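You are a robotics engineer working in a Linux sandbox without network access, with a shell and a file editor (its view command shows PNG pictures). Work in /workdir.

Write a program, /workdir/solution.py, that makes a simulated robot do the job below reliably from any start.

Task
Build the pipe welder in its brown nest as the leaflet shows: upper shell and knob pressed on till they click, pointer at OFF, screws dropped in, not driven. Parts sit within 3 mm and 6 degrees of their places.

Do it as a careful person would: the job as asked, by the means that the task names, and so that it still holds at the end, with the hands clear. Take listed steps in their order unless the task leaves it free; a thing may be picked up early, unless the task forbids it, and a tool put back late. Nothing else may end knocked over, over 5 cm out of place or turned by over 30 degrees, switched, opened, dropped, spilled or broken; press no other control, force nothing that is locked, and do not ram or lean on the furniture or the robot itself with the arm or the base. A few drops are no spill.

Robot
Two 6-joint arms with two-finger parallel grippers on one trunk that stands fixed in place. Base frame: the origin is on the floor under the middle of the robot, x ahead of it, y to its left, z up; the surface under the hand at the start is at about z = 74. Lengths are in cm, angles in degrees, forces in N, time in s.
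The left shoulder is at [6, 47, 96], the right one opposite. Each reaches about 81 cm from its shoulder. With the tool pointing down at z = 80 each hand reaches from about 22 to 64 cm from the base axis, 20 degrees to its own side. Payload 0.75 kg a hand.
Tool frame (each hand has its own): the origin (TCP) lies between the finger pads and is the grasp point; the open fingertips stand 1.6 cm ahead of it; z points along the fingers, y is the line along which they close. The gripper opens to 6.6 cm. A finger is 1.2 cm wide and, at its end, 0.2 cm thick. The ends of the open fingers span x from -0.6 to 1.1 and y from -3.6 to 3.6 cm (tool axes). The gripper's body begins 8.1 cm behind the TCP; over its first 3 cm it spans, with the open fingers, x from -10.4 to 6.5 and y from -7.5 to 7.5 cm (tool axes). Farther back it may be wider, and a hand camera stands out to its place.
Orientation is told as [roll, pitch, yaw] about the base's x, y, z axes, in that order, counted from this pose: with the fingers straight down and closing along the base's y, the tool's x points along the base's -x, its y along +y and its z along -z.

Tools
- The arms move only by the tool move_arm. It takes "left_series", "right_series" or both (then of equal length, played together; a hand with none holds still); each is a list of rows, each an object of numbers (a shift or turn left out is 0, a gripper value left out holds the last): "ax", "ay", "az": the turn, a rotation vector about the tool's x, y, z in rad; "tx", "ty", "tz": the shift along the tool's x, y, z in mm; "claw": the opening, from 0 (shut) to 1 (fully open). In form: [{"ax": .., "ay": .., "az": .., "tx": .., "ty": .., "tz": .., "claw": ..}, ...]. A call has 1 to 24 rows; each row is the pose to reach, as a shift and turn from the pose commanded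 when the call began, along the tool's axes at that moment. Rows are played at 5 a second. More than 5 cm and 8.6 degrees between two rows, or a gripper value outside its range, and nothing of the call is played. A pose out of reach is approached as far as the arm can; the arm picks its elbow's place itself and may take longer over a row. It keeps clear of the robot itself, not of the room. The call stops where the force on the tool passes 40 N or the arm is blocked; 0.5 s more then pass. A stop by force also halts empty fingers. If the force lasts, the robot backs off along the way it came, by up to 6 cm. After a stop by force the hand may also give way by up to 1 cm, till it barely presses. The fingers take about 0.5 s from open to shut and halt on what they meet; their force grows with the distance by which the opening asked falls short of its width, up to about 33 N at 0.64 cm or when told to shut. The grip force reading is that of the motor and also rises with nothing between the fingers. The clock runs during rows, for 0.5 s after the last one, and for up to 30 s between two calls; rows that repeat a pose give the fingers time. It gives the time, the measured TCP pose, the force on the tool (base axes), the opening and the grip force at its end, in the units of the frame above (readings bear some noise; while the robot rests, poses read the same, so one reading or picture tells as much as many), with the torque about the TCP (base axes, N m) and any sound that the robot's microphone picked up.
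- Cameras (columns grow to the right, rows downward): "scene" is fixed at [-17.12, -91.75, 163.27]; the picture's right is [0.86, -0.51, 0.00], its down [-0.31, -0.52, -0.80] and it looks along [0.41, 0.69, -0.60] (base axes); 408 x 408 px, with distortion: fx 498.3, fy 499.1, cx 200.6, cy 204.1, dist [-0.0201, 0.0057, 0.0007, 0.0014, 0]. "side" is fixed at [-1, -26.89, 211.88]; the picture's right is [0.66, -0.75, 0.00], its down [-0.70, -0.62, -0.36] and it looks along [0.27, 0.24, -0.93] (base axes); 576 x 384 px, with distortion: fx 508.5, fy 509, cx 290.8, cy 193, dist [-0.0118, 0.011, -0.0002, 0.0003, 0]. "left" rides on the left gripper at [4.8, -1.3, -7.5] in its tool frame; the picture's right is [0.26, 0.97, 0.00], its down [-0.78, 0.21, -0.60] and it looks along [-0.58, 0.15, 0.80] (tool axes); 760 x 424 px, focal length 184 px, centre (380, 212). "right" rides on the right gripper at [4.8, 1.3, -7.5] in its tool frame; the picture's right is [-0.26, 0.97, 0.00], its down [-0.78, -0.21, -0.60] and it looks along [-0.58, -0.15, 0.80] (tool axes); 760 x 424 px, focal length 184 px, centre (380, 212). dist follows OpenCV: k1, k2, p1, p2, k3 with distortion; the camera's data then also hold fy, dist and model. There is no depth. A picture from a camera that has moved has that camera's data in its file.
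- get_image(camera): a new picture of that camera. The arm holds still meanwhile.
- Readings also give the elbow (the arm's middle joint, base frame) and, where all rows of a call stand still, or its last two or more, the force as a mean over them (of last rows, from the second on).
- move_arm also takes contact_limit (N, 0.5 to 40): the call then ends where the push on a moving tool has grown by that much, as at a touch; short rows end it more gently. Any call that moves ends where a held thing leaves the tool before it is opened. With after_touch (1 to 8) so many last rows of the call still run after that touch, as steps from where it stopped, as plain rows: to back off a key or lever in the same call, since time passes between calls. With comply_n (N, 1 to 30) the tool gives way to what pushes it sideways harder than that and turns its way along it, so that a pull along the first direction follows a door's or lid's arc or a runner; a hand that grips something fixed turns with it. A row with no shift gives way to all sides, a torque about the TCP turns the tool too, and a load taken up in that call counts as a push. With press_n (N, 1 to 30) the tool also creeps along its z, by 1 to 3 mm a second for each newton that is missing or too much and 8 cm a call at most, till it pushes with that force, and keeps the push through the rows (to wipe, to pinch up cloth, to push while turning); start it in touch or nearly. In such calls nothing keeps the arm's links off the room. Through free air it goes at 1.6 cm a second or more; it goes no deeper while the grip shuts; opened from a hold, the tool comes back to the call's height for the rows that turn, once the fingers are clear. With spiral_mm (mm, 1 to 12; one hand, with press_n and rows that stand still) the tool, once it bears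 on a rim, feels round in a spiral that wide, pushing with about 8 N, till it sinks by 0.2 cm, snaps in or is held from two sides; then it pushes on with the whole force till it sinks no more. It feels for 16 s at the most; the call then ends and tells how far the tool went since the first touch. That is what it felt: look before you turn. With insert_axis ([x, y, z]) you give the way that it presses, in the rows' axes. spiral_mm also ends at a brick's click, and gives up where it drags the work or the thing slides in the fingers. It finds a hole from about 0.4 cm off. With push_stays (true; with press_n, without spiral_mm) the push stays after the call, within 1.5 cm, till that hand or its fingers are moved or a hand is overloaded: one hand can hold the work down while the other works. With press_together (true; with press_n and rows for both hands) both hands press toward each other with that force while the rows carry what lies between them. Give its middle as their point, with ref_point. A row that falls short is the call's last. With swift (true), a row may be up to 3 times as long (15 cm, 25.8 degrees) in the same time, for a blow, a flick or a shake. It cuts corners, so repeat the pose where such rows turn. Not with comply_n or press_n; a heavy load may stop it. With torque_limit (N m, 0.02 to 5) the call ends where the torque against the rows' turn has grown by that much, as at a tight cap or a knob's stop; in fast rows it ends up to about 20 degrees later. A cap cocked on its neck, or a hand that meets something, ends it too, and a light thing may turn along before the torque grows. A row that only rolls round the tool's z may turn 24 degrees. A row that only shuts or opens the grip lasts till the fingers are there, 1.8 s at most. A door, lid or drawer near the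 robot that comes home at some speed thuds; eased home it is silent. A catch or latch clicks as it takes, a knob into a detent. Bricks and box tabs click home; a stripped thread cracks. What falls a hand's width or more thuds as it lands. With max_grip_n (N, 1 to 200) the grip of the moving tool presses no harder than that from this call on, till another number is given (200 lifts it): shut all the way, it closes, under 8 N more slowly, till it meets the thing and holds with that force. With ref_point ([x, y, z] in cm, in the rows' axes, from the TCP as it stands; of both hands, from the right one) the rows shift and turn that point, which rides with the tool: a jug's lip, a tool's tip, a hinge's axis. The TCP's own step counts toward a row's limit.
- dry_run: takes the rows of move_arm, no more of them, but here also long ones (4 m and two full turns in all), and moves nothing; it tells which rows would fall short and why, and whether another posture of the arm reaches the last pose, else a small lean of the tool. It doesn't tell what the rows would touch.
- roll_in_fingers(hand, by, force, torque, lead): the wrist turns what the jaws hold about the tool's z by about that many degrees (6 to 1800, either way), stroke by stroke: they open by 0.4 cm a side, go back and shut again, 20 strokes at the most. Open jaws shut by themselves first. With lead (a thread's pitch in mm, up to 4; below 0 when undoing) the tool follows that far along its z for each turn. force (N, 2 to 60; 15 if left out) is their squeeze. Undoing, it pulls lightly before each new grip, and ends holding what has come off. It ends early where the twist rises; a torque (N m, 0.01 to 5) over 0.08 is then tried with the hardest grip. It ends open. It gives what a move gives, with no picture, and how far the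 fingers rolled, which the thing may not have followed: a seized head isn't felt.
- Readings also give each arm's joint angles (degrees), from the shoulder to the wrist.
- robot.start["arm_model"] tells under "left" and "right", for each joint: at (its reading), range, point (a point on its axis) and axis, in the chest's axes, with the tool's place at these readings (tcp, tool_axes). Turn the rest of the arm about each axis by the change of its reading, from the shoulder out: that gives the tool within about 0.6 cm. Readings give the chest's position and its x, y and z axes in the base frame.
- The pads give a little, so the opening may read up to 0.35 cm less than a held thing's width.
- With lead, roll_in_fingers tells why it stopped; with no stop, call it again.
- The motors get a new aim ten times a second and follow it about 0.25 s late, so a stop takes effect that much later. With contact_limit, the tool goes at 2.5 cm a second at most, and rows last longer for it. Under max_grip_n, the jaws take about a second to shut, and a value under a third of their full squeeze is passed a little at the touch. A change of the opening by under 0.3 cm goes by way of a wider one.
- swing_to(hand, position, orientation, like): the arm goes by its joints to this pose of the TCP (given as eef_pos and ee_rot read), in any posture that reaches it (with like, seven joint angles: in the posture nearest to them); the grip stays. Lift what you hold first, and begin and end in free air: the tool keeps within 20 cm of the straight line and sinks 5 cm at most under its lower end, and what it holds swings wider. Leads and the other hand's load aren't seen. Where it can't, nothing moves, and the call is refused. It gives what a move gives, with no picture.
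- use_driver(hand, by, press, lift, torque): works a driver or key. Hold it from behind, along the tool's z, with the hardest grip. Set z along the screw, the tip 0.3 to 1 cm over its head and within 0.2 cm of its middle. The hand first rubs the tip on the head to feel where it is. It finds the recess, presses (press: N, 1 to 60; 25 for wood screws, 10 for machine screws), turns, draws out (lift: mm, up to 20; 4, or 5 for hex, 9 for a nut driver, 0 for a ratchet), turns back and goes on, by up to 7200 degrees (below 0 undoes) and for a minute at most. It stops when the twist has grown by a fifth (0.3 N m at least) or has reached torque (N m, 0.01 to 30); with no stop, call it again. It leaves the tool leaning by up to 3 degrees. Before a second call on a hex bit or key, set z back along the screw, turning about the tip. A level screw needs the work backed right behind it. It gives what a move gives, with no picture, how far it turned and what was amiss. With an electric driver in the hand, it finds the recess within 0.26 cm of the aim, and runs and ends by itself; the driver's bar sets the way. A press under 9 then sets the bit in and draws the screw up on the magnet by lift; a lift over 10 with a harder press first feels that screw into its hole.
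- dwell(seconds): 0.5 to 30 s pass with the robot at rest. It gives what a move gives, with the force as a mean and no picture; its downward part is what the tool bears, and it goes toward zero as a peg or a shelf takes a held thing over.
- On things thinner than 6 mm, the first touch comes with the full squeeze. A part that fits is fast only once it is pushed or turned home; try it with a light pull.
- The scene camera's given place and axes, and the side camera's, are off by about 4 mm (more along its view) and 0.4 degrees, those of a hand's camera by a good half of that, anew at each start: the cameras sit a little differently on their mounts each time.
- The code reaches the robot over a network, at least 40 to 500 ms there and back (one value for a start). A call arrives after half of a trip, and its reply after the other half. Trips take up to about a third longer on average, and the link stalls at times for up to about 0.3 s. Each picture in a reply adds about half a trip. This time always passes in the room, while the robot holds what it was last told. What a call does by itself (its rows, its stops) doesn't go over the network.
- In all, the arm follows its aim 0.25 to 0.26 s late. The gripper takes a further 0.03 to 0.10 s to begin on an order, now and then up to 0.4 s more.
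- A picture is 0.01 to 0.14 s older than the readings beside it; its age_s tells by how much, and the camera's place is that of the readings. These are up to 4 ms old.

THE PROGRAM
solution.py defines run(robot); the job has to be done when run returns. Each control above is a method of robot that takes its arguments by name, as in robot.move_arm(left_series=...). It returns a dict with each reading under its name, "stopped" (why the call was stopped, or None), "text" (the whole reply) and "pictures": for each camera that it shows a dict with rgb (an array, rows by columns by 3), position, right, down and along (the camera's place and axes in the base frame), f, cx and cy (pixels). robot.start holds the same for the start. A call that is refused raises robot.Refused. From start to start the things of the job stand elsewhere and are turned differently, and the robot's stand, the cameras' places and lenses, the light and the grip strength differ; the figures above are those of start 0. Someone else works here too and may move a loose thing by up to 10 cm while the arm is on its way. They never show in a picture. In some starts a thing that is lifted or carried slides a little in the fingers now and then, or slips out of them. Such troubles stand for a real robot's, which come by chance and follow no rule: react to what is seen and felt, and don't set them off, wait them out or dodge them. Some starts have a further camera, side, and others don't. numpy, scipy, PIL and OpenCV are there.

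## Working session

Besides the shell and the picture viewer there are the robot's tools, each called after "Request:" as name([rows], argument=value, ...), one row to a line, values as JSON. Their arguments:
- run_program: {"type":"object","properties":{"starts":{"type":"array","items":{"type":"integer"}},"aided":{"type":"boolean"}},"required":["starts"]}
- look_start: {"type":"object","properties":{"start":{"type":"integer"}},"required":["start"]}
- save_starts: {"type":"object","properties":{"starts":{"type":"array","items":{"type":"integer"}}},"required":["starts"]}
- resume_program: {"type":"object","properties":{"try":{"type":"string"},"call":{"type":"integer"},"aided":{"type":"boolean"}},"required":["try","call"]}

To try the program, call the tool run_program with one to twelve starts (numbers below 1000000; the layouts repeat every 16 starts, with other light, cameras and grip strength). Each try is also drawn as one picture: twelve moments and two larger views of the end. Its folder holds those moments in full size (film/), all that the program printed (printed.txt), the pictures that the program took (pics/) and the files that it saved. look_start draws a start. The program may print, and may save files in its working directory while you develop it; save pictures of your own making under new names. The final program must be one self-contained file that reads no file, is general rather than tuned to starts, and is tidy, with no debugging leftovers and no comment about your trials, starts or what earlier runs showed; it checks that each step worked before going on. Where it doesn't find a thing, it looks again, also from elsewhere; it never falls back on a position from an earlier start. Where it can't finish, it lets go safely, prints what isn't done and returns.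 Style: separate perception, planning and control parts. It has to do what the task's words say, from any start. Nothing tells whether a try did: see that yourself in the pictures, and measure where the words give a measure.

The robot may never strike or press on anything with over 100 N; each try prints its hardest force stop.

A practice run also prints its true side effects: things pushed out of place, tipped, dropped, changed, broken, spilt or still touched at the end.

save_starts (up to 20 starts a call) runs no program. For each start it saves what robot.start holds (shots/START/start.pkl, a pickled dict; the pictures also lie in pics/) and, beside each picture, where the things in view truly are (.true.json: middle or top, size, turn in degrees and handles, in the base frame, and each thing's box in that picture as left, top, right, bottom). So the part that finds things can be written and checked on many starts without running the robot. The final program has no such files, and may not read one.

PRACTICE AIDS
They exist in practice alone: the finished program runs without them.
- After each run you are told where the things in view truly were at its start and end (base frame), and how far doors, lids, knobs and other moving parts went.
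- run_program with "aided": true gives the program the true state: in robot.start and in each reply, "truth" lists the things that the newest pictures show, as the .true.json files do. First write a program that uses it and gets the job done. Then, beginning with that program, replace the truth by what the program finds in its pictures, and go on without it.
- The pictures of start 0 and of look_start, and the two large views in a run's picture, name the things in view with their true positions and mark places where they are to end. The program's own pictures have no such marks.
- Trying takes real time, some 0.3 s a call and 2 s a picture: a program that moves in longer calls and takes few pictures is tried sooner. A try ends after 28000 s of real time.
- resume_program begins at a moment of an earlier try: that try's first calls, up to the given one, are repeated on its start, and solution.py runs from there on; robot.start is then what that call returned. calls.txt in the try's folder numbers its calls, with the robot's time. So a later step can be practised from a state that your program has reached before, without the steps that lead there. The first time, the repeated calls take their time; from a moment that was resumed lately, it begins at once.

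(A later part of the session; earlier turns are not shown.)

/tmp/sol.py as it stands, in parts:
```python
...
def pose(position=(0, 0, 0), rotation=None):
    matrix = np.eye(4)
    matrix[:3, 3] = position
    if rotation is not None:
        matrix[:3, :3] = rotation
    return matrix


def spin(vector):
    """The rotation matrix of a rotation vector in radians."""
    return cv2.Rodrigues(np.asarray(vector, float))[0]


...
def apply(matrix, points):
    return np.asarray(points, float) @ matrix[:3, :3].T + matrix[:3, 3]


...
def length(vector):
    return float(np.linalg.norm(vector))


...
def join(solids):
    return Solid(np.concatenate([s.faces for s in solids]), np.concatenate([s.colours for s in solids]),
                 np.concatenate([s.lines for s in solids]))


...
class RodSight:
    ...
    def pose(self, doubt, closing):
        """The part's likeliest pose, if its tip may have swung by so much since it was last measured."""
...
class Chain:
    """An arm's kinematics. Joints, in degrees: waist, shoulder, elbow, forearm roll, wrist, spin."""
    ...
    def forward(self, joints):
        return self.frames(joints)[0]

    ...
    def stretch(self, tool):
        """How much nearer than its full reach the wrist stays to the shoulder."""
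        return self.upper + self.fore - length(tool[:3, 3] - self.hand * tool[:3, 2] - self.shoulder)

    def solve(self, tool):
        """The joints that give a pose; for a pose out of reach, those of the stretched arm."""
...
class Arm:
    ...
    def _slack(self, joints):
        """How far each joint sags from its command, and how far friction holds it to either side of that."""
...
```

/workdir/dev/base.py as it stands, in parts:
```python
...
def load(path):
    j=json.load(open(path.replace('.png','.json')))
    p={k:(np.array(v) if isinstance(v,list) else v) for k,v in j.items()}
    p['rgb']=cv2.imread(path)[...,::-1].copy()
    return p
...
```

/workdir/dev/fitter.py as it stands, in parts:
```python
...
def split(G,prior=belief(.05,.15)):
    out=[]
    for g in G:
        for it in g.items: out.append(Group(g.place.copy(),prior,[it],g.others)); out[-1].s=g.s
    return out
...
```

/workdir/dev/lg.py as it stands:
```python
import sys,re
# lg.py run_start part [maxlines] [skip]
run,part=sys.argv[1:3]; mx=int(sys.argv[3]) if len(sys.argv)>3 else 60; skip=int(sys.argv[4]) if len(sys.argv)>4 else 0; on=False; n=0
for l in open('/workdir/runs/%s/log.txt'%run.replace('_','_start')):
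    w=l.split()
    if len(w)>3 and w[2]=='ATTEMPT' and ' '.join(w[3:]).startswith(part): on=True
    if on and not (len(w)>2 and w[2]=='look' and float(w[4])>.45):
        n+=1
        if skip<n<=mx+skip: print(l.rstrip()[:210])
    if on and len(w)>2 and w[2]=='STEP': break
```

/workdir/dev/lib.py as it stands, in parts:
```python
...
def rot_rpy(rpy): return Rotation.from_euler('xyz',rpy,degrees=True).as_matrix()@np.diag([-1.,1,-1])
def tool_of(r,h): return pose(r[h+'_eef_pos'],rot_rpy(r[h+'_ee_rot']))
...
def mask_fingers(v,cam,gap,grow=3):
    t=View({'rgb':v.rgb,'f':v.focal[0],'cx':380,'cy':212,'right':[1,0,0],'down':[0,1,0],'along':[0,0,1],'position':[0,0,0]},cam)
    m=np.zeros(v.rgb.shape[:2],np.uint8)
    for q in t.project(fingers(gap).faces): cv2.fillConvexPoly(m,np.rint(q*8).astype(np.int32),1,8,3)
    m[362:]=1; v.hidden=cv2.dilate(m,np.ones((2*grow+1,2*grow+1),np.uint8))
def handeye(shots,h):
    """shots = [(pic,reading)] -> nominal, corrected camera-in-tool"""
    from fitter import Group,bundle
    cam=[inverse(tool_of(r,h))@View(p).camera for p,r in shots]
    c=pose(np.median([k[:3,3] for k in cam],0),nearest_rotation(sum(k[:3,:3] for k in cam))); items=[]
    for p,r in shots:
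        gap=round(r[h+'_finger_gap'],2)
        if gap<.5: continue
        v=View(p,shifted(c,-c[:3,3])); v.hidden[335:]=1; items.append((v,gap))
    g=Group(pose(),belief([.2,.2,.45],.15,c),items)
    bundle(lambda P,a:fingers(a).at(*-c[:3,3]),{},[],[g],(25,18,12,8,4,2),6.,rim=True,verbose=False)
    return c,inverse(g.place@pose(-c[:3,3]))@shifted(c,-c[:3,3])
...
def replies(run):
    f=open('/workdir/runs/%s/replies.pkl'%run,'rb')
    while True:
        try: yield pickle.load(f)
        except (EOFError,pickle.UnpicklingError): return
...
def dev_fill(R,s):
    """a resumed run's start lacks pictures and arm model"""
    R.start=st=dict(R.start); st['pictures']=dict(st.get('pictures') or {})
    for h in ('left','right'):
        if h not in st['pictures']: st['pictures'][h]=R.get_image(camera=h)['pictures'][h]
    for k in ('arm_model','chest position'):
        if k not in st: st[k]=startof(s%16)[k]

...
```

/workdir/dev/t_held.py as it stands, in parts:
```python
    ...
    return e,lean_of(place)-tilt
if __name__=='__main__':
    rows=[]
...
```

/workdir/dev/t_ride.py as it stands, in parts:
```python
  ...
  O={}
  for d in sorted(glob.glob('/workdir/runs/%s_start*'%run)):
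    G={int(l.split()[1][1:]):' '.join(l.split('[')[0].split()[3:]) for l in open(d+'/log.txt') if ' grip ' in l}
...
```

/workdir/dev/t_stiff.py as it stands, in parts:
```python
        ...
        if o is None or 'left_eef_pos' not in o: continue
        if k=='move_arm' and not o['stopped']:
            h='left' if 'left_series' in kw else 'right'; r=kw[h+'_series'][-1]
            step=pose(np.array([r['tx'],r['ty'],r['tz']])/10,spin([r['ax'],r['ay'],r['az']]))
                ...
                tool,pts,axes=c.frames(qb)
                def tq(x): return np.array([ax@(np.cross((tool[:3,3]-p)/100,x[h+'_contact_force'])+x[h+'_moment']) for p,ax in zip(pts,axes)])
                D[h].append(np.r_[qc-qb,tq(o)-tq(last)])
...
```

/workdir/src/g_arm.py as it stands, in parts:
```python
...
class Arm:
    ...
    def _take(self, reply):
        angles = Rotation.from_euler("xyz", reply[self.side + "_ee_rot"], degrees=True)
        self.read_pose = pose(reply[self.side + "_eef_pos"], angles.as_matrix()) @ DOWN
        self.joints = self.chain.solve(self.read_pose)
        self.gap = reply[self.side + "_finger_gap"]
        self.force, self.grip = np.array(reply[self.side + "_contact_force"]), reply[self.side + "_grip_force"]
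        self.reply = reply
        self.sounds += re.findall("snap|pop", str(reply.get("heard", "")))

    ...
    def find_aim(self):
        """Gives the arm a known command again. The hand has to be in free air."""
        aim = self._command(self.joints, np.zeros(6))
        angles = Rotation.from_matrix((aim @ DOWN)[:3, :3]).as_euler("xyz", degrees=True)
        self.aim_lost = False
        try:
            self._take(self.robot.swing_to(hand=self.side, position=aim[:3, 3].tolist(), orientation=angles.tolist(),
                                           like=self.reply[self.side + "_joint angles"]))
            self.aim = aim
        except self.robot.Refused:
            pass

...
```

```bash
cd /workdir/dev; cat > t_rel.py <<'E'
from lib import *
for run in sorted(glob.glob('/workdir/runs/%s_start*'%sys.argv[1])):
    run=run.split('/')[-1]; opens={}; name=''
    for l in open('/workdir/runs/%s/log.txt'%run):
        w=l.split()
        if len(w)>3 and w[2]=='ATTEMPT': name=w[3][:3]
        if len(w)>2 and w[2]=='down': opens[int(w[1][1:])]=name
    n=-1; H={}
    for k,kw,o in replies(run):
        if o is None: continue
        n+=1
        if k=='move_arm':
            h='left' if 'left_series' in kw else 'right'; H[n]=(apply(tool_of(o,h),TIP),o[h+'_contact_force'][2],o[h+'_finger_gap'],kw[h+'_series'])
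        elif n-1 in H: H[n]=H[n-1]
    out=[]
    for c,name in opens.items():
        if c+2 not in H: continue
        m=next((j for j in (1,2) if H[c+j][2]>H[c][2]+.2),None)
        if m is None: continue
        a,b,d=H[c],H[c+m-1],H[c+m]
        out.append('%s F%d r(%.0f,%.0f)F%d o(%.0f,%.0f)'%(name,a[1],10*length((b[0]-a[0])[:2]),10*(b[0]-a[0])[2],b[1],10*length((d[0]-b[0])[:2]),10*(d[0]-b[0])[2]))
    print(run,' | '.join(out))
E
python t_rel.py 025; python t_rel.py 024 | sed 's/ r(0,0)F-*[0-9]*//g' | head -4
```

```text
025_start18 low F3 r(0,3)F0 o(1,-0) | red F1 r(1,-1)F1 o(1,0) | gre F2 r(1,-2)F0 o(1,-1) | lam F2 r(0,-0)F2 o(2,-2) | dia F8 r(1,3)F0 o(1,0) | sha F1 r(0,4)F0 o(1,2) | blu F8 r(2,2)F0 o(1,1) | roc F3 r(0,0)F-2 o(1,0) | mai F2 r(3,1)F-1 o(0,0) | hea F7 r(1,6)F-2 o(3,1) | upp F7 r(0,0)F3 o(1,-0) | poi F7 r(1,1)F0 o(1,0) | scr F2 r(0,-0)F-1 o(1,-0) | scr F2 r(1,1)F0 o(1,0) | scr F2 r(1,0)F0 o(1,1) | scr F2 r(0,-0)F0 o(0,-0) | scr F2 r(0,-1)F0 o(0,-0)
025_start21 low F4 r(0,-0)F3 o(1,-2) | red F1 r(0,-1)F1 o(2,-2) | gre F2 r(0,-0)F0 o(0,0) | lam F2 r(0,2)F-1 o(0,0) | mic F3 r(1,6)F0 o(2,1) | dia F7 r(1,0)F0 o(0,0) | sha F2 r(1,3)F-1 o(0,0) | ter F8 r(0,0)F3 o(1,-0) | blu F8 r(1,0)F0 o(0,0) | roc F9 r(0,0)F2 o(0,0) | mai F8 r(0,0)F3 o(2,-1) | hea F7 r(1,6)F-2 o(2,2)
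025_start22 low F4 r(0,0)F2 o(1,-0) | red F1 r(1,-2)F0 o(1,-1) | gre F2 r(0,-1)F1 o(3,-3) | lam F2 r(0,-2)F-1 o(2,-1) | mic F8 r(0,0)F1 o(0,0) | dia F7 r(0,-0)F3 o(1,-1) | sha F3 r(1,-0)F-1 o(0,0) | ter F8 r(0,-0)F3 o(1,-1) | blu F6 r(0,0)F2 o(2,-2) | roc F10 r(0,0)F1 o(0,0) | mai F2 r(0,-0)F2 o(1,-1) | hea F8 r(3,10)F-2 o(1,0) | hea F9 r(1,6)F-3 o(1,0) | upp F7 r(0,-0)F2 o(0,0) | upp F7 r(0,-0)F2 o(1,-1) | upp F8 r(0,0)F3 o(1,-1) | upp F9 r(0,-0)F2 o(1,-1) | upp F7 r(0,0)F2 o(1,-0)
025_start23 low F9 r(1,0)F0 o(1,-1) | red F2 r(1,-0)F0 o(0,2) | gre F4 r(2,6)F0 o(1,1) | lam F2 r(1,3)F-1 o(0,1) | mic F1 r(0,5)F0 o(1,0) | dia F6 r(0,0)F0 o(1,0) | sha F2 r(1,-0)F0 o(0,-0) | ter F9 r(0,0)F0 o(0,0) | blu F7 r(0,0)F0 o(2,0) | roc F2 r(0,0)F0 o(0,0) | mai F2 r(0,-1)F-1 o(0,0) | hea F8 r(0,7)F-2 o(3,4) | hea F10 r(1,1)F-3 o(2,5) | upp F6 r(0,1)F0 o(0,1) | poi F3 r(1,2)F-1 o(0,0) | scr F2 r(2,4)F0 o(0,0) | scr F1 r(1,-0)F0 o(1,-0) | scr F2 r(1,-1)F-1 o(0,0) | scr F2 r(1,-1)F-1 o(1,-1) | scr F2 r(2,-0)F0 o(1,0)
025_start25 low F11 r(0,0)F2 o(0,0) | red F2 r(0,-1)F1 o(2,-1) | gre F2 r(0,0)F0 o(0,0) | mic F6 r(0,-0)F3 o(0,-1)
025_start27 low F3 r(0,-0)F3 o(0,-0) | red F3 r(0,-0)F2 o(1,-0) | gre F2 r(1,-2)F1 o(1,-0) | lam F2 r(0,-0)F-1 o(0,-0) | mic F7 r(0,-0)F0 o(0,-0) | dia F9 r(0,-0)F1 o(0,0) | sha F1 r(0,-0)F0 o(0,-0) | ter F8 r(0,-0)F2 o(1,1) | blu F10 r(0,0)F0 o(2,0) | roc F3 r(0,-0)F0 o(0,0) | mai F1 r(0,-0)F-1 o(0,0) | hea F0 r(2,1)F-4 o(2,3) | upp F8 r(0,-0)F2 o(2,-1) | upp F8 r(0,-0)F4 o(1,-2) | upp F1 r(0,-0)F0 o(0,-0) | poi F3 r(0,-0)F1 o(0,-0) | scr F2 r(1,-0)F0 o(1,-0) | scr F3 r(1,-1)F-1 o(1,3) | scr F3 r(0,-1)F-1 o(0,0) | scr F2 r(0,-0)F0 o(0,0)
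025_start30 low F2 r(3,13)F0 o(1,1) | red F2 r(0,-1)F-1 o(1,-1) | gre F1 r(0,-0)F1 o(3,-3) | lam F1 r(0,-2)F0 o(2,-1) | mic F4 r(0,0)F2 o(0,0) | dia F8 r(0,0)F2 o(2,-2) | sha F2 r(0,-1)F-1 o(0,0) | ter F3 r(0,0)F2 o(0,-1) | blu F8 r(0,0)F3 o(1,-1) | roc F3 r(0,0)F0 o(1,-2) | mai F2 r(0,-1)F2 o(0,0) | hea F2 r(3,11)F-2 o(1,-2) | hea F7 r(3,11)F-2 o(0,0) | hea F9 r(2,9)F-1 o(1,1) | hea F9 r(2,8)F-2 o(1,2) | hea F1 r(1,5)F-2 o(2,5) | upp F5 r(0,-0)F0 o(0,0) | poi F8 r(0,0)F1 o(0,0) | scr F2 r(1,-1)F0 o(0,0) | scr F1 r(0,0)F-1 o(0,0) | scr F2 r(1,0)F-1 o(1,-0)
025_start31 low F3 r(0,0)F-2 o(1,0) | red F1 r(0,0)F-1 o(1,0) | gre F1 r(2,6)F0 o(1,-1) | lam F2 r(1,0)F0 o(0,-0) | mic F7 r(0,0)F-1 o(0,0) | dia F10 r(1,1)F0 o(1,-0) | sha F1 r(0,3)F-1 o(0,0) | ter F7 r(1,7)F1 o(2,1) | ter F7 r(0,0)F0 o(1,-1) | blu F3 r(1,4)F-1 o(0,2) | roc F6 r(1,7)F0 o(1,0) | mai F3 r(0,-0)F0 o(1,-1) | hea F7 r(1,7)F-2 o(3,5) | hea F10 r(1,9)F-2 o(2,4) | hea F11 r(0,5)F-3 o(3,6) | upp F3 r(1,6)F0 o(1,1) | upp F4 r(2,3)F-2 o(1,1) | poi F9 r(2,1)F0 o(1,2) | scr F1 r(2,11)F0 o(1,0) | scr F1 r(1,-0)F0 o(1,0) | scr F2 r(1,-1)F-1 o(1,0) | scr F2 r(0,-0)F0 o(0,-0) | scr F2 r(0,0)F-1 o(1,-0)
024_start16 low F5 o(0,-5) | red F2 o(1,-2) | lam F2 o(0,-0) | mic F4 o(2,-6) | dia F8 o(0,-2) | sha F2 o(1,-3) | ter F7 o(1,-4) | blu F3 o(1,-1) | roc F2 o(0,-0) | mai F2 o(3,1) | hea F0 o(0,-0) | upp F8 o(1,-2) | poi F3 o(2,-0) | scr F2 o(1,-3) | scr F3 o(0,-0) | scr F2 o(0,-1) | scr F2 o(1,-0) | scr F0 o(2,0)
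024_start17 low F4 o(1,-3) | red F2 o(1,-3) | gre F1 o(0,-1) | lam F1 o(1,-2) | mic F2 o(1,-1) | dia F7 o(1,-3) | sha F2 o(1,-2) | ter F7 o(1,-5) | blu F8 o(1,-3) | roc F7 o(2,-4) | mai F1 o(1,-1) | hea F4 o(0,0) | upp F1 o(0,-1) | poi F5 o(2,-0) | scr F1 o(1,-2) | scr F2 o(1,-1) | scr F1 o(0,-1) | scr F2 o(1,-2)
024_start19 low F5 o(1,-2) | red F2 o(2,-4) | lam F1 o(0,-1) | mic F3 o(1,-0) | dia F8 o(1,-3) | sha F2 o(0,-2) | blu F1 o(0,-2) | roc F2 o(2,0)
024_start20 low F5 o(1,-2) | red F1 o(1,-1) | lam F3 o(2,-4) | mic F4 o(0,-2) | dia F8 o(1,-3) | sha F1 o(0,-2) | ter F7 o(1,-5) | blu F10 o(2,-4)
```

```bash
cd /workdir/dev; cat > t_rel2.py <<'E'
from lib import *
rows=[]
for run in sorted(glob.glob('/workdir/runs/025_start*')):
    run=run.split('/')[-1]; opens={}; name=''
    for l in open('/workdir/runs/%s/log.txt'%run):
        w=l.split()
        if len(w)>3 and w[2]=='ATTEMPT': name=w[3][:3]
        if len(w)>2 and w[2]=='down': opens[int(w[1][1:])]=name
    n=-1; H={}
    for k,kw,o in replies(run):
        if o is None: continue
        n+=1
        if k=='move_arm':
            h='left' if 'left_series' in kw else 'right'; H[n]=(tool_of(o,h),o[h+'_contact_force'][2],o[h+'_finger_gap'],kw[h+'_series'])
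        elif n-1 in H: H[n]=H[n-1]
    for c,name in opens.items():
        if c+2 not in H or not H[c+2][2]>H[c][2]+.2: continue
        a,b,d=H[c],H[c+1],H[c+2]; r=b[3][-1]
        cmd=apply(a[0]@pose(np.array([r['tx'],r['ty'],r['tz']])/10,spin([r['ax'],r['ay'],r['az']])),TIP)-apply(a[0],TIP)
        rows.append((a[1],cmd[2],length(cmd[:2]),(apply(b[0],TIP)-apply(a[0],TIP))[2],(apply(d[0],TIP)-apply(a[0],TIP))[2],b[1],name=='hea'))
R=np.array(rows); R=R[np.argsort(R[:,0])]
for lo,hi in ((-1,2.2),(2.2,3.2),(3.2,6),(6,8),(8,12)):
    q=R[(R[:,0]>=lo)&(R[:,0]<hi)]; q=q[np.argsort(q[:,1])]
    print(lo,hi,' '.join('%.0f:%.0f%s'%(10*x[1],10*x[4],'h'*int(x[6])) for x in q))
E
python t_rel2.py
```

```text
-1 2.2 5:-0 6:-1 7:-2 8:-0 9:-1 9:-0 9:-1 9:-3 9:-3 9:-3 10:-1 10:-0 10:-4 10:0 10:6 10:0 11:-0 13:6 13:4 14:11h 14:5 15:4 16:4h 17:12
2.2 3.2 6:0 6:-1 6:-1 6:-1 6:1 8:-2 8:-1 8:-1 8:-1 8:-2 8:-0 9:-0 9:-1 9:-1 9:-0 9:-0 9:-2 9:-0 9:-3 10:-3 10:0 10:1 10:-2 10:2 11:-1 11:-0 11:5 11:0 11:-0 12:-0 12:2 12:3 13:-1 13:-0 14:1 15:9h 17:14
3.2 6 6:6 7:0 7:-0 7:1 8:-1 8:-1 9:-3 9:-1 9:-1 10:0 10:-0 11:0 12:2 12:3 12:0 13:8 14:2 14:7 16:4 16:1 16:7
6 8 8:-1 8:-2 9:1 10:-0 11:7 11:-1 11:-0 12:1 12:8 12:-1 12:0 12:-1 13:-0 13:3 13:-0 15:0 19:0 19:7h 21:11h 21:12h 22:8h
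8 12 9:1 10:0 10:-0 10:-1 10:-1 10:0 10:-1 11:3 11:-2 11:-2 11:3 11:-1 11:0 12:-1 13:-1 13:0 14:-1 14:0 14:1 15:0 16:0 16:0 17:0 17:10h 19:6h 20:9h 20:2 20:11h 21:6h 22:14h 24:10h 24:10h
```

```bash
cd /workdir/dev; cat > t_lag.py <<'E'
from lib import *
def data(run):
    it=replies(run); st=next(it)[2]
    ch={h:Chain(st['arm_model'][h],st['chest position']) for h in ('left','right')}
    aim={'left':None,'right':None}; D={'left':[],'right':[]}; n=0; head={h:np.zeros(6) for h in ch}; lastq={}
    for k,kw,o in it:
        if o is None: continue
        n+=1
        if k=='swing_to':
            h=kw['hand']; aim[h]=pose(kw['position'],rot_rpy(kw['orientation'])); head[h]=np.zeros(6); lastq[h]=ch[h].solve(aim[h])
        if k=='move_arm':
            h='left' if 'left_series' in kw else 'right'
            if o['stopped']: aim[h]=None
            if aim[h] is None: continue
            for r in kw[h+'_series']:
                a=aim[h]@pose(np.array([r['tx'],r['ty'],r['tz']])/10,spin([r['ax'],r['ay'],r['az']]))
            aim[h]=a; q=ch[h].solve(tool_of(o,h)); qc=ch[h].solve(a)
            D[h].append(dict(n=n,q=q,qc=qc,dq=q-lastq[h],rows=len(kw[h+'_series']),F=o[h+'_contact_force'],gap=o[h+'_finger_gap'],grip=o[h+'_grip_force'])); lastq[h]=q
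    return ch,D
if __name__=='__main__':
  for run in sys.argv[1:]:
    ch,D=data(run); pickle.dump((ch,D),open('/tmp/lag_%s.pkl'%run,'wb'))
    for h in D:
        A=Arm.__new__(Arm); A.chain=ch[h]
        L=[d for d in D[h] if d['rows']>=6 and abs(d['F'][2])<5.5]
        if len(L)<10: continue
        lag=np.array([d['q']-d['qc'] for d in L]); S=np.array([A._slack(d['q']) for d in L]); res=lag-S[:,0]
        n=len(L); print(run,h,n,'median by thirds',*[np.median(res[i*n//3:(i+1)*n//3],0).round(2) for i in range(3)],'|res|/fr',np.median(np.abs(res)/S[:,1],0).round(2))
E
python t_lag.py 025_start21 025_start30 025_start22 025_start27 025_start18 025_start31 025_start23
```

```text
025_start21 left 92 median by thirds [-0.   -0.65 -0.12  0.04  0.17  0.04] [-0.   -0.92 -0.04  0.05  0.04  0.06] [ 0.06 -0.7  -0.27  0.05  0.13  0.04] |res|/fr [0.58 1.02 0.6  0.62 0.61 0.67]
025_start21 right 262 median by thirds [-0.1  -0.82 -0.2   0.02  0.14 -0.12] [-0.14 -0.75 -0.24  0.05  0.24 -0.12] [-0.23 -0.07 -0.25  0.25 -0.04 -0.26] |res|/fr [0.94 0.99 0.6  0.74 0.84 1.  ]
025_start30 left 123 median by thirds [ 0.41 -3.77  0.69  0.3   1.7  -0.08] [ 0.48 -4.39  1.89  0.62  1.83 -0.22] [ 0.15 -1.02  0.24  0.13  0.34 -0.04] |res|/fr [2.42 4.4  2.27 3.71 4.9  1.  ]
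025_start30 right 235 median by thirds [-0.05 -0.67 -0.26 -0.05  0.13 -0.  ] [-0.04 -0.75 -0.14 -0.05  0.02  0.03] [-0.03 -0.85 -0.22  0.04 -0.01 -0.03] |res|/fr [0.53 1.03 0.72 0.63 0.54 0.62]
025_start22 left 68 median by thirds [ 0.01 -0.6  -0.2  -0.01  0.17  0.03] [-0.09 -0.57 -0.16 -0.12  0.22  0.12] [-0.06 -0.79 -0.06 -0.16  0.03  0.19] |res|/fr [0.61 1.01 0.59 0.92 0.74 1.01]
025_start22 right 250 median by thirds [-0.08 -0.85 -0.43 -0.03  0.2  -0.04] [-0.1  -0.81 -0.29 -0.05  0.18 -0.06] [-0.11 -0.8  -0.15  0.02 -0.03 -0.09] |res|/fr [0.73 1.05 0.64 0.51 0.58 0.72]
025_start27 left 44 median by thirds [-0.15 -0.66 -0.09  0.05  0.05 -0.18] [ 0.02 -0.63  0.05 -0.04  0.12  0.07] [ 0.06 -0.57 -0.1   0.06  0.   -0.02] |res|/fr [0.78 0.92 0.75 0.58 0.54 0.95]
025_start27 right 275 median by thirds [-0.05 -0.83 -0.21 -0.04  0.18  0.05] [-0.05 -0.75 -0.3  -0.06  0.24  0.04] [-0.12 -0.79 -0.35 -0.03  0.11  0.  ] |res|/fr [0.63 1.04 0.7  0.63 0.7  0.68]
025_start18 left 64 median by thirds [ 0.03 -0.44  0.19 -0.01  0.15  0.07] [ 0.08 -0.85 -0.36 -0.01  0.25  0.05] [ 0.08 -0.85 -0.41 -0.    0.19  0.06] |res|/fr [0.56 1.04 0.74 0.62 0.74 0.79]
025_start18 right 366 median by thirds [-0.04 -0.78 -0.48  0.03  0.27  0.01] [ 0.05 -0.62 -0.88 -0.06  0.56  0.21] [ 0.09 -0.48 -0.82 -0.03  0.5   0.1 ] |res|/fr [0.54 0.94 1.34 0.63 1.28 1.  ]
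025_start31 left 123 median by thirds [ 0.01 -0.45  0.02  0.03 -0.03  0.1 ] [ 0.15 -1.52  1.02 -0.04 -0.57  0.18] [ 0.16 -1.38  0.56  0.01 -0.26  0.1 ] |res|/fr [0.85 1.43 1.13 0.54 1.2  0.94]
025_start31 right 307 median by thirds [-0.03 -0.8  -0.27 -0.01  0.14  0.05] [-0.06 -0.92 -0.04  0.09  0.14 -0.12] [-0.03 -0.72 -0.26 -0.02  0.16 -0.01] |res|/fr [0.47 1.01 0.56 0.67 0.79 0.79]
025_start23 left 81 median by thirds [ 0.06 -0.61 -0.06  0.02 -0.02 -0.04] [ 0.13 -0.88  0.51 -0.08 -0.34 -0.26] [-0.05 -0.64 -0.28 -0.07 -0.   -0.33] |res|/fr [0.74 0.92 0.81 0.97 0.69 1.3 ]
025_start23 right 262 median by thirds [-0.06 -0.79 -0.27 -0.02  0.17  0.01] [-0.13 -0.91 -0.26 -0.03  0.23 -0.09] [-0.14 -0.71 -0.37 -0.01  0.25 -0.14] |res|/fr [0.72 1.03 0.67 0.58 0.76 0.78]
```

```bash
cd /workdir/dev; cat > t_lag2.py <<'E'
from lib import *
run,h=sys.argv[1:3]; ch,D=pickle.load(open('/tmp/lag_%s.pkl'%run,'rb')); A=Arm.__new__(Arm); A.chain=ch[h]
T={}; n=0; t=0
for k,kw,o in replies(run):
    if o is None: continue
    n+=k!='start'; T[n]=(k,o['clock']-t if 'clock' in o else 0,o.get('text','')); t=o.get('clock',t)
for d in D[h][:int(sys.argv[3])]:
    s,f=A._slack(d['q']); print(d['n'],d['rows'],d['q'].round(0),(d['q']-d['qc']-s).round(2),'%.1f'%ch[h].stretch(ch[h].forward(d['q'])),' / '.join(l for l in T[d['n']][2].split('\n') if not l.startswith(('left_','right_','clock','chest','truth')))[:150])
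print([round(v[1],1) for v in T.values() if v[0]=='swing_to'])
E
python t_lag2.py 025_start30 left 32;  python t_lag2.py 025_start31 left 50 | tail -32
```

```text
4 10 [-52.  40.  48.  -0.  91.   0.] [ 0.08 -0.7   0.    0.03 -0.02 -0.1 ] 3.2 left joints allow a turn about the tool's z of: [170.0, -170.0]
6 10 [-51.  39.  65.  -1.  75. -49.] [-0.23  0.74 -0.29  0.21  0.01  0.07] 6.5 left joints allow a turn about the tool's z of: [220.0, -120.0]
8 16 [-46.  31.  86.  -1.  62.  48.] [-0.14  0.88 -0.83 -0.07  0.39 -0.21] 12.3 left joints allow a turn about the tool's z of: [120.0, -220.0]
10 23 [-47.  43.  64.  -1.  71. -98.] [ 0.15 -1.    0.31  0.1   0.01  0.24] 6.4 left joints allow a turn about the tool's z of: [270.0, -70.0]
12 22 [-61.  25.  89.  -1.  64.  23.] [ 0.05  0.8  -0.62  0.3   0.31 -0.37] 13.5 left joints allow a turn about the tool's z of: [150.0, -200.0]
14 7 [-48.   5. 119.  -1.  54.  23.] [-0.23  0.82 -0.65  0.12  0.37 -0.17] 25.0 left joints allow a turn about the tool's z of: [150.0, -200.0]
16 7 [-22. -10. 137.  -1.  51.  24.] [-0.21  0.54 -0.64  0.15  0.5  -0.09] 32.8 left joints allow a turn about the tool's z of: [150.0, -200.0]
18 7 [-14.  13. 108.  -1.  57.  24.] [-0.19 -0.98  0.69  0.03 -0.52  0.05] 20.4 left joints allow a turn about the tool's z of: [150.0, -200.0]
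20 8 [-28.  32.  76.  -1.  69.  24.] [ 0.06 -1.09  0.64 -0.01 -0.54  0.14] 9.4 left joints allow a turn about the tool's z of: [150.0, -200.0]
22 7 [-43.  49.  46.  -1.  83.  24.] [ 0.04 -1.43  1.17  0.03 -0.79  0.01] 2.7 left joints allow a turn about the tool's z of: [150.0, -190.0]
24 16 [ -4. -26. 127.  -1.  77.   0.] [-0.03  0.52 -0.77 -0.13  0.31  0.17] 28.2 left joints allow a turn about the tool's z of: [170.0, -170.0]
54 9 [-34.   2. 128.  -1.  48. -47.] [ 0.09 -0.63 -0.51  0.1   0.19  0.1 ] 28.9 left joints allow a turn about the tool's z of: [220.0, -130.0]
56 15 [-31.   2. 128.  -1.  48.  46.] [-0.18  0.17 -0.39  0.02 -0.1  -0.1 ] 29.0 left joints allow a turn about the tool's z of: [130.0, -220.0]
58 18 [-43.   8. 147.  40.  22.  74.] [ 0.12 -0.54 -0.43 -0.05  0.46  0.15] 37.8 left joints allow a turn about the tool's z of: [100.0, -250.0]
60 6 [-43.  11. 148.  45.  19.  68.] [ 0.65 -2.74  0.64 -4.06  1.5   4.68] 38.2 left hand out of reach, approached as far as the arm can: row 3 (row 3: the arm would meet the robot's body; short by 0.4 cm and 0.0 degrees) / left j
61 6 [-44.  11. 148.  45.  20.  67.] [ 0.86 -4.87  1.05 -8.12  2.79  8.68] 38.2 left hand out of reach, approached as far as the arm can: row 4 (row 4: the arm would meet the robot's body; short by 0.5 cm and 0.0 degrees) / left j
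62 6 [-44.  11. 147.  44.  20.  67.] [  0.82  -6.3    0.96 -11.74   3.8   12.64] 38.0 left hand out of reach, approached as far as the arm can: row 5 (row 5: the arm would meet the robot's body; short by 0.5 cm and 0.0 degrees) / left j
63 6 [-44.  11. 148.  46.  20.  65.] [  0.53  -7.93   1.39 -14.43   4.57  15.19] 38.1 left hand out of reach, approached as far as the arm can: row 5 (row 5: the arm would meet the robot's body; short by 0.5 cm and 0.0 degrees) / left j
64 1 [-44.  11. 147.  45.  20.  67.] [  0.59  -7.89   1.13 -15.76   4.66  16.91] 38.0 left joints allow a turn about the tool's z of: [0.0, -240.0]
65 1 [-44.  11. 147.  47.  20.  65.] [  0.47  -7.83   1.12 -13.81   4.67  14.79] 38.0 left joints allow a turn about the tool's z of: [0.0, -240.0]
66 7 [-45.   2. 147.  35.  28.  77.] [ 0.51 -6.13  0.36 -6.94  5.55  8.  ] 37.5 left joints allow a turn about the tool's z of: [90.0, -250.0]
68 20 [-64.  60.  37.  14.  75. 112.] [ 0.31 -4.08  0.76  0.08  2.38  0.55] 1.5 left joints allow a turn about the tool's z of: [60.0, -280.0]
70 7 [-65.  63.  39.  15.  72. 111.] [ 0.41 -4.58  1.95  0.41  1.93  0.16] 1.7 left joints allow a turn about the tool's z of: [60.0, -280.0]
71 6 [-65.  65.  33.  14.  74. 111.] [ 0.46 -5.07  3.03  0.26  1.06  0.2 ] 1.1 left joints allow a turn about the tool's z of: [60.0, -280.0]
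72 6 [-65.  65.  34.  14.  74. 111.] [ 0.43 -4.59  2.69  0.19  1.31  0.21] 1.1 left joints allow a turn about the tool's z of: [60.0, -280.0]
73 1 [-65.  65.  34.  14.  74. 111.] [ 0.43 -4.65  2.67  0.18  1.39  0.23] 1.1 left joints allow a turn about the tool's z of: [60.0, -280.0]
74 2 [-65.  65.  34.  14.  74. 111.] [ 0.42 -4.77  2.93  0.18  1.23  0.28] 1.2 left joints allow a turn about the tool's z of: [60.0, -280.0]
76 3 [-65.  65.  35.  14.  73. 111.] [ 0.5  -5.14  3.68  0.22  0.9   0.07] 1.3 left joints allow a turn about the tool's z of: [60.0, -280.0]
77 3 [-65.  65.  35.  14.  73. 111.] [ 0.5  -5.29  3.59  0.15  1.02  0.24] 1.3 left joints allow a turn about the tool's z of: [60.0, -280.0]
78 2 [-65.  65.  34.  14.  73. 111.] [ 0.43 -5.21  3.16  0.24  1.37  0.13] 1.2 left joints allow a turn about the tool's z of: [60.0, -280.0]
79 2 [-65.  66.  34.  14.  73. 111.] [ 0.39 -5.11  3.01  0.28  1.52  0.1 ] 1.2 left joints allow a turn about the tool's z of: [60.0, -280.0]
80 1 [-65.  67.  29.  14.  77. 112.] [ 0.36 -5.91  5.48  0.35 -0.13 -0.15] 0.7 left joints allow a turn about the tool's z of: [60.0, -280.0]
[1.1, 0.8, 0.8, 0.8]
65 1 [-34.  15. 140.  17.  21. 120.] [ 0.07 -0.45  0.06 -0.39 -0.04  0.73] 34.3 left joints allow a turn about the tool's z of: [50.0, -290.0]
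66 7 [-34.   8. 139.  12.  29. 125.] [-0.19  0.56  0.17 -0.03  0.43 -0.16] 34.0 left joints allow a turn about the tool's z of: [50.0, -300.0]
68 17 [-55.  62.  40.   6.  74. 127.] [ 0.16 -0.64 -0.1  -0.07 -0.15  0.11] 1.9 left joints allow a turn about the tool's z of: [40.0, -300.0]
70 6 [-55.  61.  40.   6.  74. 127.] [ 0.1  -1.36  0.54  0.01 -0.46 -0.18] 1.9 left joints allow a turn about the tool's z of: [40.0, -300.0]
71 6 [-55.  62.  41.   6.  73. 127.] [ 0.23 -0.88 -0.24 -0.08 -0.22  0.49] 2.0 left joints allow a turn about the tool's z of: [40.0, -300.0]
72 6 [-55.  62.  40.   6.  74. 127.] [ 0.1  -0.35 -0.83 -0.06  0.59  0.15] 2.0 left joints allow a turn about the tool's z of: [40.0, -300.0]
73 2 [-55.  62.  40.   6.  74. 127.] [ 0.1  -0.44 -0.88 -0.07  0.73  0.17] 2.0 left joints allow a turn about the tool's z of: [40.0, -300.0]
74 2 [-55.  62.  40.   6.  74. 127.] [ 0.09 -0.51 -1.   -0.05  0.78  0.17] 2.0 left joints allow a turn about the tool's z of: [40.0, -300.0]
75 5 [-55.  62.  42.   6.  72. 127.] [ 0.06 -0.6   0.12  0.26 -0.57 -0.06] 2.1 left joints allow a turn about the tool's z of: [40.0, -300.0]
77 3 [-55.  62.  42.   6.  72. 127.] [ 0.06 -0.92 -0.01  0.24 -0.11 -0.01] 2.1 left joints allow a turn about the tool's z of: [40.0, -300.0]
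78 3 [-55.  62.  41.   6.  72. 127.] [ 0.08 -1.11 -0.21  0.17  0.19  0.08] 2.1 left joints allow a turn about the tool's z of: [40.0, -300.0]
79 3 [-55.  63.  41.   6.  72. 127.] [ 0.09 -1.07 -0.38  0.16  0.33  0.1 ] 2.1 left joints allow a turn about the tool's z of: [40.0, -300.0]
80 1 [-55.  63.  41.   6.  72. 126.] [-0.02  0.19  0.07 -0.1  -0.24  0.06] 2.1 left joints allow a turn about the tool's z of: [40.0, -300.0]
81 1 [-55.  63.  41.   6.  72. 126.] [ 0.07  0.26 -0.12 -0.13  0.01  0.18] 2.1 left joints allow a turn about the tool's z of: [40.0, -300.0]
82 6 [-55.  61.  40.   6.  75. 127.] [ 0.04  1.05 -0.05  0.08  0.13 -0.19] 1.9 left joints allow a turn about the tool's z of: [40.0, -300.0]
83 1 [-55.  61.  40.   6.  75. 127.] [ 0.03  1.11 -0.24  0.08  0.27 -0.18] 1.8 left joints allow a turn about the tool's z of: [40.0, -300.0]
85 24 [-14. -11. 111.   0.  80.  24.] [-0.04  0.57 -0.71  0.3   0.12  0.31] 21.4 left joints allow a turn about the tool's z of: [150.0, -200.0]
86 5 [ -6. -25. 126.  -1.  80.   3.] [-0.02  0.31 -0.79  0.27  0.35  0.1 ] 28.0 left joints allow a turn about the tool's z of: [170.0, -170.0]
149 13 [-51.  23.  92.  -1.  66.  28.] [-0.21 -0.67  0.19  0.07  0.32 -0.41] 14.3 left joints allow a turn about the tool's z of: [140.0, -200.0]
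151 7 [-34.   7. 117.  -1.  57.  28.] [-0.1   0.65 -0.35 -0.03  0.13  0.09] 24.1 left joints allow a turn about the tool's z of: [140.0, -200.0]
153 7 [ -7.  -2. 128.  -1.  54.  27.] [-0.4   0.26 -0.05  0.11  0.09 -0.22] 29.0 left joints allow a turn about the tool's z of: [140.0, -200.0]
155 7 [-5. 21. 95. -1. 64. 28.] [-0.23 -0.54  0.39  0.19 -0.52 -0.1 ] 15.6 left joints allow a turn about the tool's z of: [140.0, -200.0]
157 7 [-20.  40.  63.  -1.  78.  29.] [-0.12 -0.4  -0.4   0.15  0.21  0.03] 6.0 left joints allow a turn about the tool's z of: [140.0, -200.0]
159 7 [-35.  47.  50.  -1.  80.  29.] [ 0.15 -0.52 -0.52 -0.04  0.34  0.02] 3.4 left joints allow a turn about the tool's z of: [140.0, -200.0]
161 15 [ -5. -26. 126.  -1.  80.   3.] [ 0.18  0.06 -0.59  0.12 -0.03  0.22] 28.0 left joints allow a turn about the tool's z of: [170.0, -170.0]
627 12 [-20.  37.  70.  -1.  73. -41.] [ 0.21 -1.12  0.82  0.03 -0.4   0.34] 7.8 left joints allow a turn about the tool's z of: [210.0, -130.0]
629 16 [-18.  37.  71.  -1.  74.  50.] [ 0.04  0.14  0.21  0.01 -0.22  0.01] 8.1 left joints allow a turn about the tool's z of: [120.0, -220.0]
631 12 [-18.  44.  70.  -4.  74.   3.] [ 0.13 -1.58  0.56  0.04 -0.56  0.15] 7.7 left joints allow a turn about the tool's z of: [170.0, -170.0]
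633 7 [-19.  49.  69.  -3.  71.   2.] [ 0.14 -1.22  0.27  0.03 -0.08  0.18] 7.5 left joints allow a turn about the tool's z of: [170.0, -170.0]
634 6 [-19.  48.  70.  -4.  71.   2.] [ 0.24 -1.3   0.65  0.08 -0.35  0.32] 7.7 left joints allow a turn about the tool's z of: [170.0, -170.0]
635 1 [-19.  48.  69.  -4.  71.   2.] [ 0.22 -0.94  0.09  0.09  0.23  0.26] 7.6 left joints allow a turn about the tool's z of: [170.0, -170.0]
[1.3, 0.9, 0.9, 1.0]
```

```bash
cd /workdir; python dev/lg.py 025_27 upper 60 | cut -c1-170; echo;  python dev/lg.py 025_31 upper 34 | cut -c1-170; echo; python dev/lg.py 025_31 green 34 | cut -c1-170
```

```text
795 c437 ATTEMPT upper shell 0
807 c442 close upper shell sc 47.8 q 0.80 sup 0.56 [0.3 -0.7 0.1|-0.1 0.1 0.0] lean 0 #122
807 c442 PLAN upper shell right 3.55 0 0 True 1.42
814 c444 measure upper shell 0.52 366 [0.2 0.7 -0.1|0.3 0.2 0.4] #123
814 c444 shows upper shell 0.70 of 58.1
823 c449 grip upper shell [0.03 -0.07 -0.02] 3.48 30.70 3.40
825 c451 held upper shell 0.58 330 [0.0 0.0 1.3|0.1 -0.4 -0.1]  #124
829 c453 measure lower shell 0.38 44 [0.3 -0.4 0.0|0.0 0.0 0.4] #125
829 c453 held upper shell 0.66 331 [0.0 -0.0 -0.2|0.1 0.2 0.1]  #126
839 c458 TRY upper shell IN (1.1 -0.5 2.9 F3) land (1.3 -1.6 -1.9 F4) sweep (-0.5 1.3 -2.7 F3)
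839 c459 held upper shell 0.61 331 [0.1 0.1 -0.3|-0.6 0.8 0.3]  #127
839 c459 in (-0.3 1.3 -2.8 F3) 0.37
844 c462 wiggle (-0.4 1.5 -3.0 F12)
846 c463 wiggle (-0.2 1.3 -3.1 F10)
848 c464 wiggle (0.5 0.3 -3.1 F10)
848 c464 down (0.5 0.3 -3.1 F10)
850 c466 measure lower shell 0.27 36 [-0.0 -0.0 -0.0|0.0 -0.0 0.0] #128
850 c466 held upper shell 0.68 332 [-0.1 -0.1 0.1|0.2 -0.7 -0.4]  #129
864 c473 TRY upper shell IN (1.1 0.6 2.2 F1) land (1.0 1.0 -0.3 F3) (0.9 1.5 -0.7 F5) sweep (0.6 1.2 -0.7 F4) raster (1.0 0.1 -3.0 F2)
864 c474 held upper shell 0.63 333 [0.2 -0.1 0.1|0.1 1.0 -0.1]  #130
864 c474 in (1.2 0.2 -3.5 F2) 1.11
869 c477 wiggle (-0.1 -0.0 -5.9 F9)
869 c477 down (-0.1 -0.0 -5.9 F9)
871 c479 open 4.75 4.80 0.10 -0.50
874 c482 measure upper shell 0.68 367 [0.4 -0.0 2.1|-1.4 -1.8 0.5] #131
874 c482 measure upper shell 0.62 369 [0.0 -0.2 -0.9|-1.5 -0.8 0.5] #132
874 c482 measure upper shell 0.39 367 [-1.0 0.6 -0.6|1.8 1.0 1.3] #133
874 c482 ATTEMPT upper shell 1
882 c486 measure upper shell 0.62 463 [0.3 -0.4 1.9|-1.4 -1.0 0.5] #134
882 c486 measure upper shell 0.65 456 [-0.1 -0.7 -0.6|-2.3 -0.7 0.3] #135
882 c486 measure upper shell 0.45 467 [-1.4 -1.3 -1.1|-3.7 1.4 -0.1] #136
882 c486 close upper shell sc 26.6 q 0.30 sup 0.57 [0.1 -0.3 0.8|0.5 -2.0 -0.2] lean 4 #137
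882 c486 PLAN upper shell right 3.55 0 0 True 2.01
886 c488 measure upper shell 0.59 343 [-0.0 0.1 0.1|-0.2 -0.4 -0.1] #138
886 c488 shows upper shell 0.37 of 58.0
894 c492 grip upper shell [-0.04 -0.07 -0.02] 3.48 30.10 4.60
896 c494 held upper shell 0.63 332 [0.0 -0.0 -0.4|-0.4 0.2 -0.3]  #139
898 c496 measure lower shell 0.33 18 [0.1 0.1 0.0|-0.0 0.0 -0.1] #140
898 c496 held upper shell 0.65 327 [0.0 -0.0 -0.1|-0.2 0.2 0.1]  #141
906 c500 TRY upper shell IN (0.4 -0.6 2.5 F2) land (1.2 -1.5 -1.3 F6) sweep (-0.4 0.7 -2.8 F1)
906 c501 held upper shell 0.63 328 [0.1 0.1 0.0|-0.1 0.3 -0.0]  #142
906 c501 in (-0.3 0.6 -3.0 F1) 0.33
909 c503 down (-0.5 1.1 -5.6 F8)
911 c505 open 4.75 4.80 0.00 -1.10
914 c508 measure upper shell 0.62 379 [1.0 0.4 2.4|-1.7 -1.4 -0.2] #143
914 c508 measure upper shell 0.58 376 [0.6 0.4 -0.4|-1.6 -0.2 -0.1] #144
914 c508 measure upper shell 0.49 287 [-0.7 0.8 -0.4|1.0 0.8 0.9] #145
914 c508 ATTEMPT upper shell 2
922 c512 measure upper shell 0.62 479 [1.0 -0.1 2.2|-1.3 -0.8 -0.0] #146
922 c512 measure upper shell 0.59 477 [0.3 -0.5 -0.1|-2.0 -0.4 0.1] #147
922 c512 measure upper shell 0.47 478 [-0.5 -1.0 -1.1|-3.9 0.2 -0.4] #148
922 c512 close upper shell sc 29.0 q 0.30 sup 0.62 [-0.1 -0.4 0.9|0.1 -0.9 -0.1] lean 3 #149
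922 c512 PLAN upper shell right 3.55 0 0 True 1.87
926 c514 measure upper shell 0.61 341 [0.0 0.4 0.1|-0.2 -0.4 -0.2] #150
926 c514 shows upper shell 0.40 of 58.4
933 c518 grip upper shell [0.05 0.09 0.01] 3.48 30.80 4.00
935 c520 held upper shell 0.68 325 [-0.0 0.0 -0.2|-0.1 0.1 -0.1]  #151
938 c522 measure lower shell 0.22 19 [-0.0 -0.0 0.0|0.0 -0.0 0.0] #152
938 c522 held upper shell 0.68 326 [0.0 0.0 -0.1|-0.1 0.1 0.0]  #153
947 c527 TRY upper shell IN (-0.1 -0.5 2.5 F2) land (-0.2 -0.3 -1.0 F2) (-0.1 -0.2 -1.7 F2) sweep (0.9 -0.7 -4.9 F1)

1366 c771 ATTEMPT upper shell 0
1377 c776 close upper shell sc 35.2 q 0.73 sup 0.45 [0.1 -0.2 -0.0|0.1 -0.1 0.1] lean 0 #211
1377 c776 PLAN upper shell right 3.55 0 0 True 2.66
1385 c779 look right 0.45 210 [0.2 -0.1 0.1|0.0 -0.0 -0.0]
1385 c779 measure upper shell 0.40 364 [-0.2 -0.9 -0.2|-0.0 -0.4 0.3] #212
1385 c779 shows upper shell 0.71 of 57.7
1396 c785 grip upper shell [-0.12 0.07 -0.03] 3.49 31.30 3.00
1398 c787 held upper shell 0.60 321 [0.1 -0.1 1.7|0.6 -0.3 0.4]  #213
1406 c790 measure lower shell 0.22 34 [0.3 -0.1 -0.1|-0.0 -0.0 0.3] #214
1406 c790 held upper shell 0.59 322 [-0.1 0.0 -0.4|0.2 -0.0 0.1]  #215
1416 c796 TRY upper shell IN (0.7 -0.6 0.6 F1) land (0.6 -0.2 -0.3 F2) (0.6 -0.2 -1.3 F3) sweep (0.4 -0.9 -3.0 F2)
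1416 c797 held upper shell 0.58 321 [0.2 -0.2 0.2|0.1 -0.1 -0.3]  #216
1416 c797 in (0.7 -0.8 -3.2 F2) 0.42
1421 c801 down (0.2 0.1 -7.6 F4)
1423 c803 open 4.75 4.79 0.10 0.10
1426 c806 measure upper shell 0.55 332 [0.5 0.3 1.5|3.2 -3.0 -0.4] #217
1426 c806 measure upper shell 0.48 339 [0.0 0.2 -0.9|3.4 -1.7 -0.2] #218
1426 c806 measure upper shell 0.38 344 [-1.0 0.6 -0.7|5.0 1.3 0.3] #219
1426 c806 ATTEMPT upper shell 1
1434 c810 measure upper shell 0.48 476 [0.3 0.2 2.1|2.3 -1.4 -0.3] #220
1434 c810 measure upper shell 0.49 480 [-0.1 -0.1 -0.4|1.8 -1.2 -0.5] #221
1434 c810 measure upper shell 0.36 481 [-0.9 -1.1 -1.0|-0.9 -0.5 -1.1] #222
1434 c810 close upper shell sc 22.1 q 0.32 sup 0.49 [-0.4 -0.3 2.1|-0.8 0.2 -0.4] lean 4 #223
1434 c810 PLAN upper shell right 3.55 0 0 True 2.37
1438 c812 measure upper shell 0.45 369 [-0.0 0.2 -0.0|0.3 -0.1 -0.1] #224
1438 c812 shows upper shell 0.41 of 59.1
1449 c818 grip upper shell [-0.04 -0.05 -0.10] 3.49 31.80 1.50
1451 c820 held upper shell 0.58 325 [0.8 0.0 1.7|0.4 0.7 -0.4]  #225
1454 c822 measure lower shell 0.15 19 [0.4 0.2 -0.1|-0.0 0.0 0.1] #226
1454 c822 held upper shell 0.59 320 [0.0 0.0 0.1|0.1 0.1 0.0]  #227
1461 c826 TRY upper shell IN (0.9 -1.1 0.1 F0) land (1.6 -1.4 -3.1 F1)
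1461 c827 held upper shell 0.56 325 [-0.2 -0.0 -0.0|-0.6 -1.6 0.2]  #228
1461 c827 in (1.4 -1.3 -2.4 F1) 1.47
1465 c830 SOUND snap

212 c109 ATTEMPT green indicator 0
212 c109 PLAN green indicator right 0.42 -8 0 True 7.75
216 c111 measure green indicator 0.47 35 [0.0 -0.0 0.0|-0.0 -0.0 0.0] #25
225 c116 grip green indicator [0.20 0.09 0.19] 0.29 32.80 1.90
235 c121 measure lower shell 0.48 949 [0.1 -0.5 0.1|-0.0 0.1 -0.3] #26
243 c125 TRY green indicator IN (-0.9 0.6 4.9 F2) land (-0.4 0.1 -3.2 F1)
243 c125 in (-0.4 0.1 -3.2 F1) 0.48
245 c127 down (-0.6 0.2 -5.5 F2)
247 c129 open 1.62 1.58 0.00 -0.20
250 c132 measure green indicator 0.05 20 [-0.1 -0.0 0.1|0.0 -0.1 -0.0] #27
250 c132 measure green indicator 0.09 45 [0.1 0.1 -0.0|-0.1 0.0 0.0] #28
250 c132 measure green indicator 0.08 45 [-0.0 -0.1 0.0|0.0 -0.1 0.0] #29
250 c132 ATTEMPT green indicator 1
262 c137 measure green indicator 0.18 41 [0.2 -0.0 -0.0|0.1 0.2 0.0] #30
262 c137 measure green indicator 0.15 78 [0.1 0.1 0.0|0.2 0.3 0.0] #31
262 c137 measure green indicator 0.14 88 [0.4 -0.1 0.0|-0.1 0.2 0.0] #32
274 c147 found dial thermostat sc 2.0 q 0.47 sup 0.46 [13.83 11.76 2.10] yaw -14 lean 0 #33
292 c156 look left 0.44 342 [0.0 -0.0 0.1|-0.0 0.0 -0.0]
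327 c181 found heater unit sc 26.0 q 0.66 sup 0.44 [-27.24 10.66 1.98] yaw 164 lean 8 #34
327 c181 found upper shell sc 30.0 q 0.74 sup 0.41 [32.50 -9.28 0.96] yaw 105 lean 0 #35
327 c181 found lamp keeper sc 2.1 q 0.74 sup 0.57 [35.29 22.27 0.59] yaw 114 lean 0 #36
327 c181 found dial thermostat sc 2.1 q 0.50 sup 0.44 [13.82 11.74 2.09] yaw -13 lean 0 #37
327 c181 found shaft bush sc 1.2 q 0.81 sup 0.60 [25.64 14.63 1.19] yaw -1 lean 0 #38
327 c181 found terminal block sc 1.8 q 0.45 sup 0.48 [28.14 24.74 0.99] yaw 97 lean 0 #39
327 c181 found blue capacitor sc 1.7 q 0.86 sup 0.59 [-2.10 -14.54 0.98] yaw 72 lean 0 #40
327 c181 found rocker switch sc 1.1 q 0.61 sup 0.37 [4.78 -13.39 0.74] yaw 150 lean 0 #41
327 c181 found mains inlet sc 1.5 q 0.79 sup 0.51 [17.50 -16.73 0.75] yaw 112 lean 90 #42
327 c181 found pointer knob sc 1.5 q 0.65 sup 0.34 [36.20 4.92 1.40] yaw -4 lean 0 #43
327 c181 STEP green indicator False cpu 67.34
```

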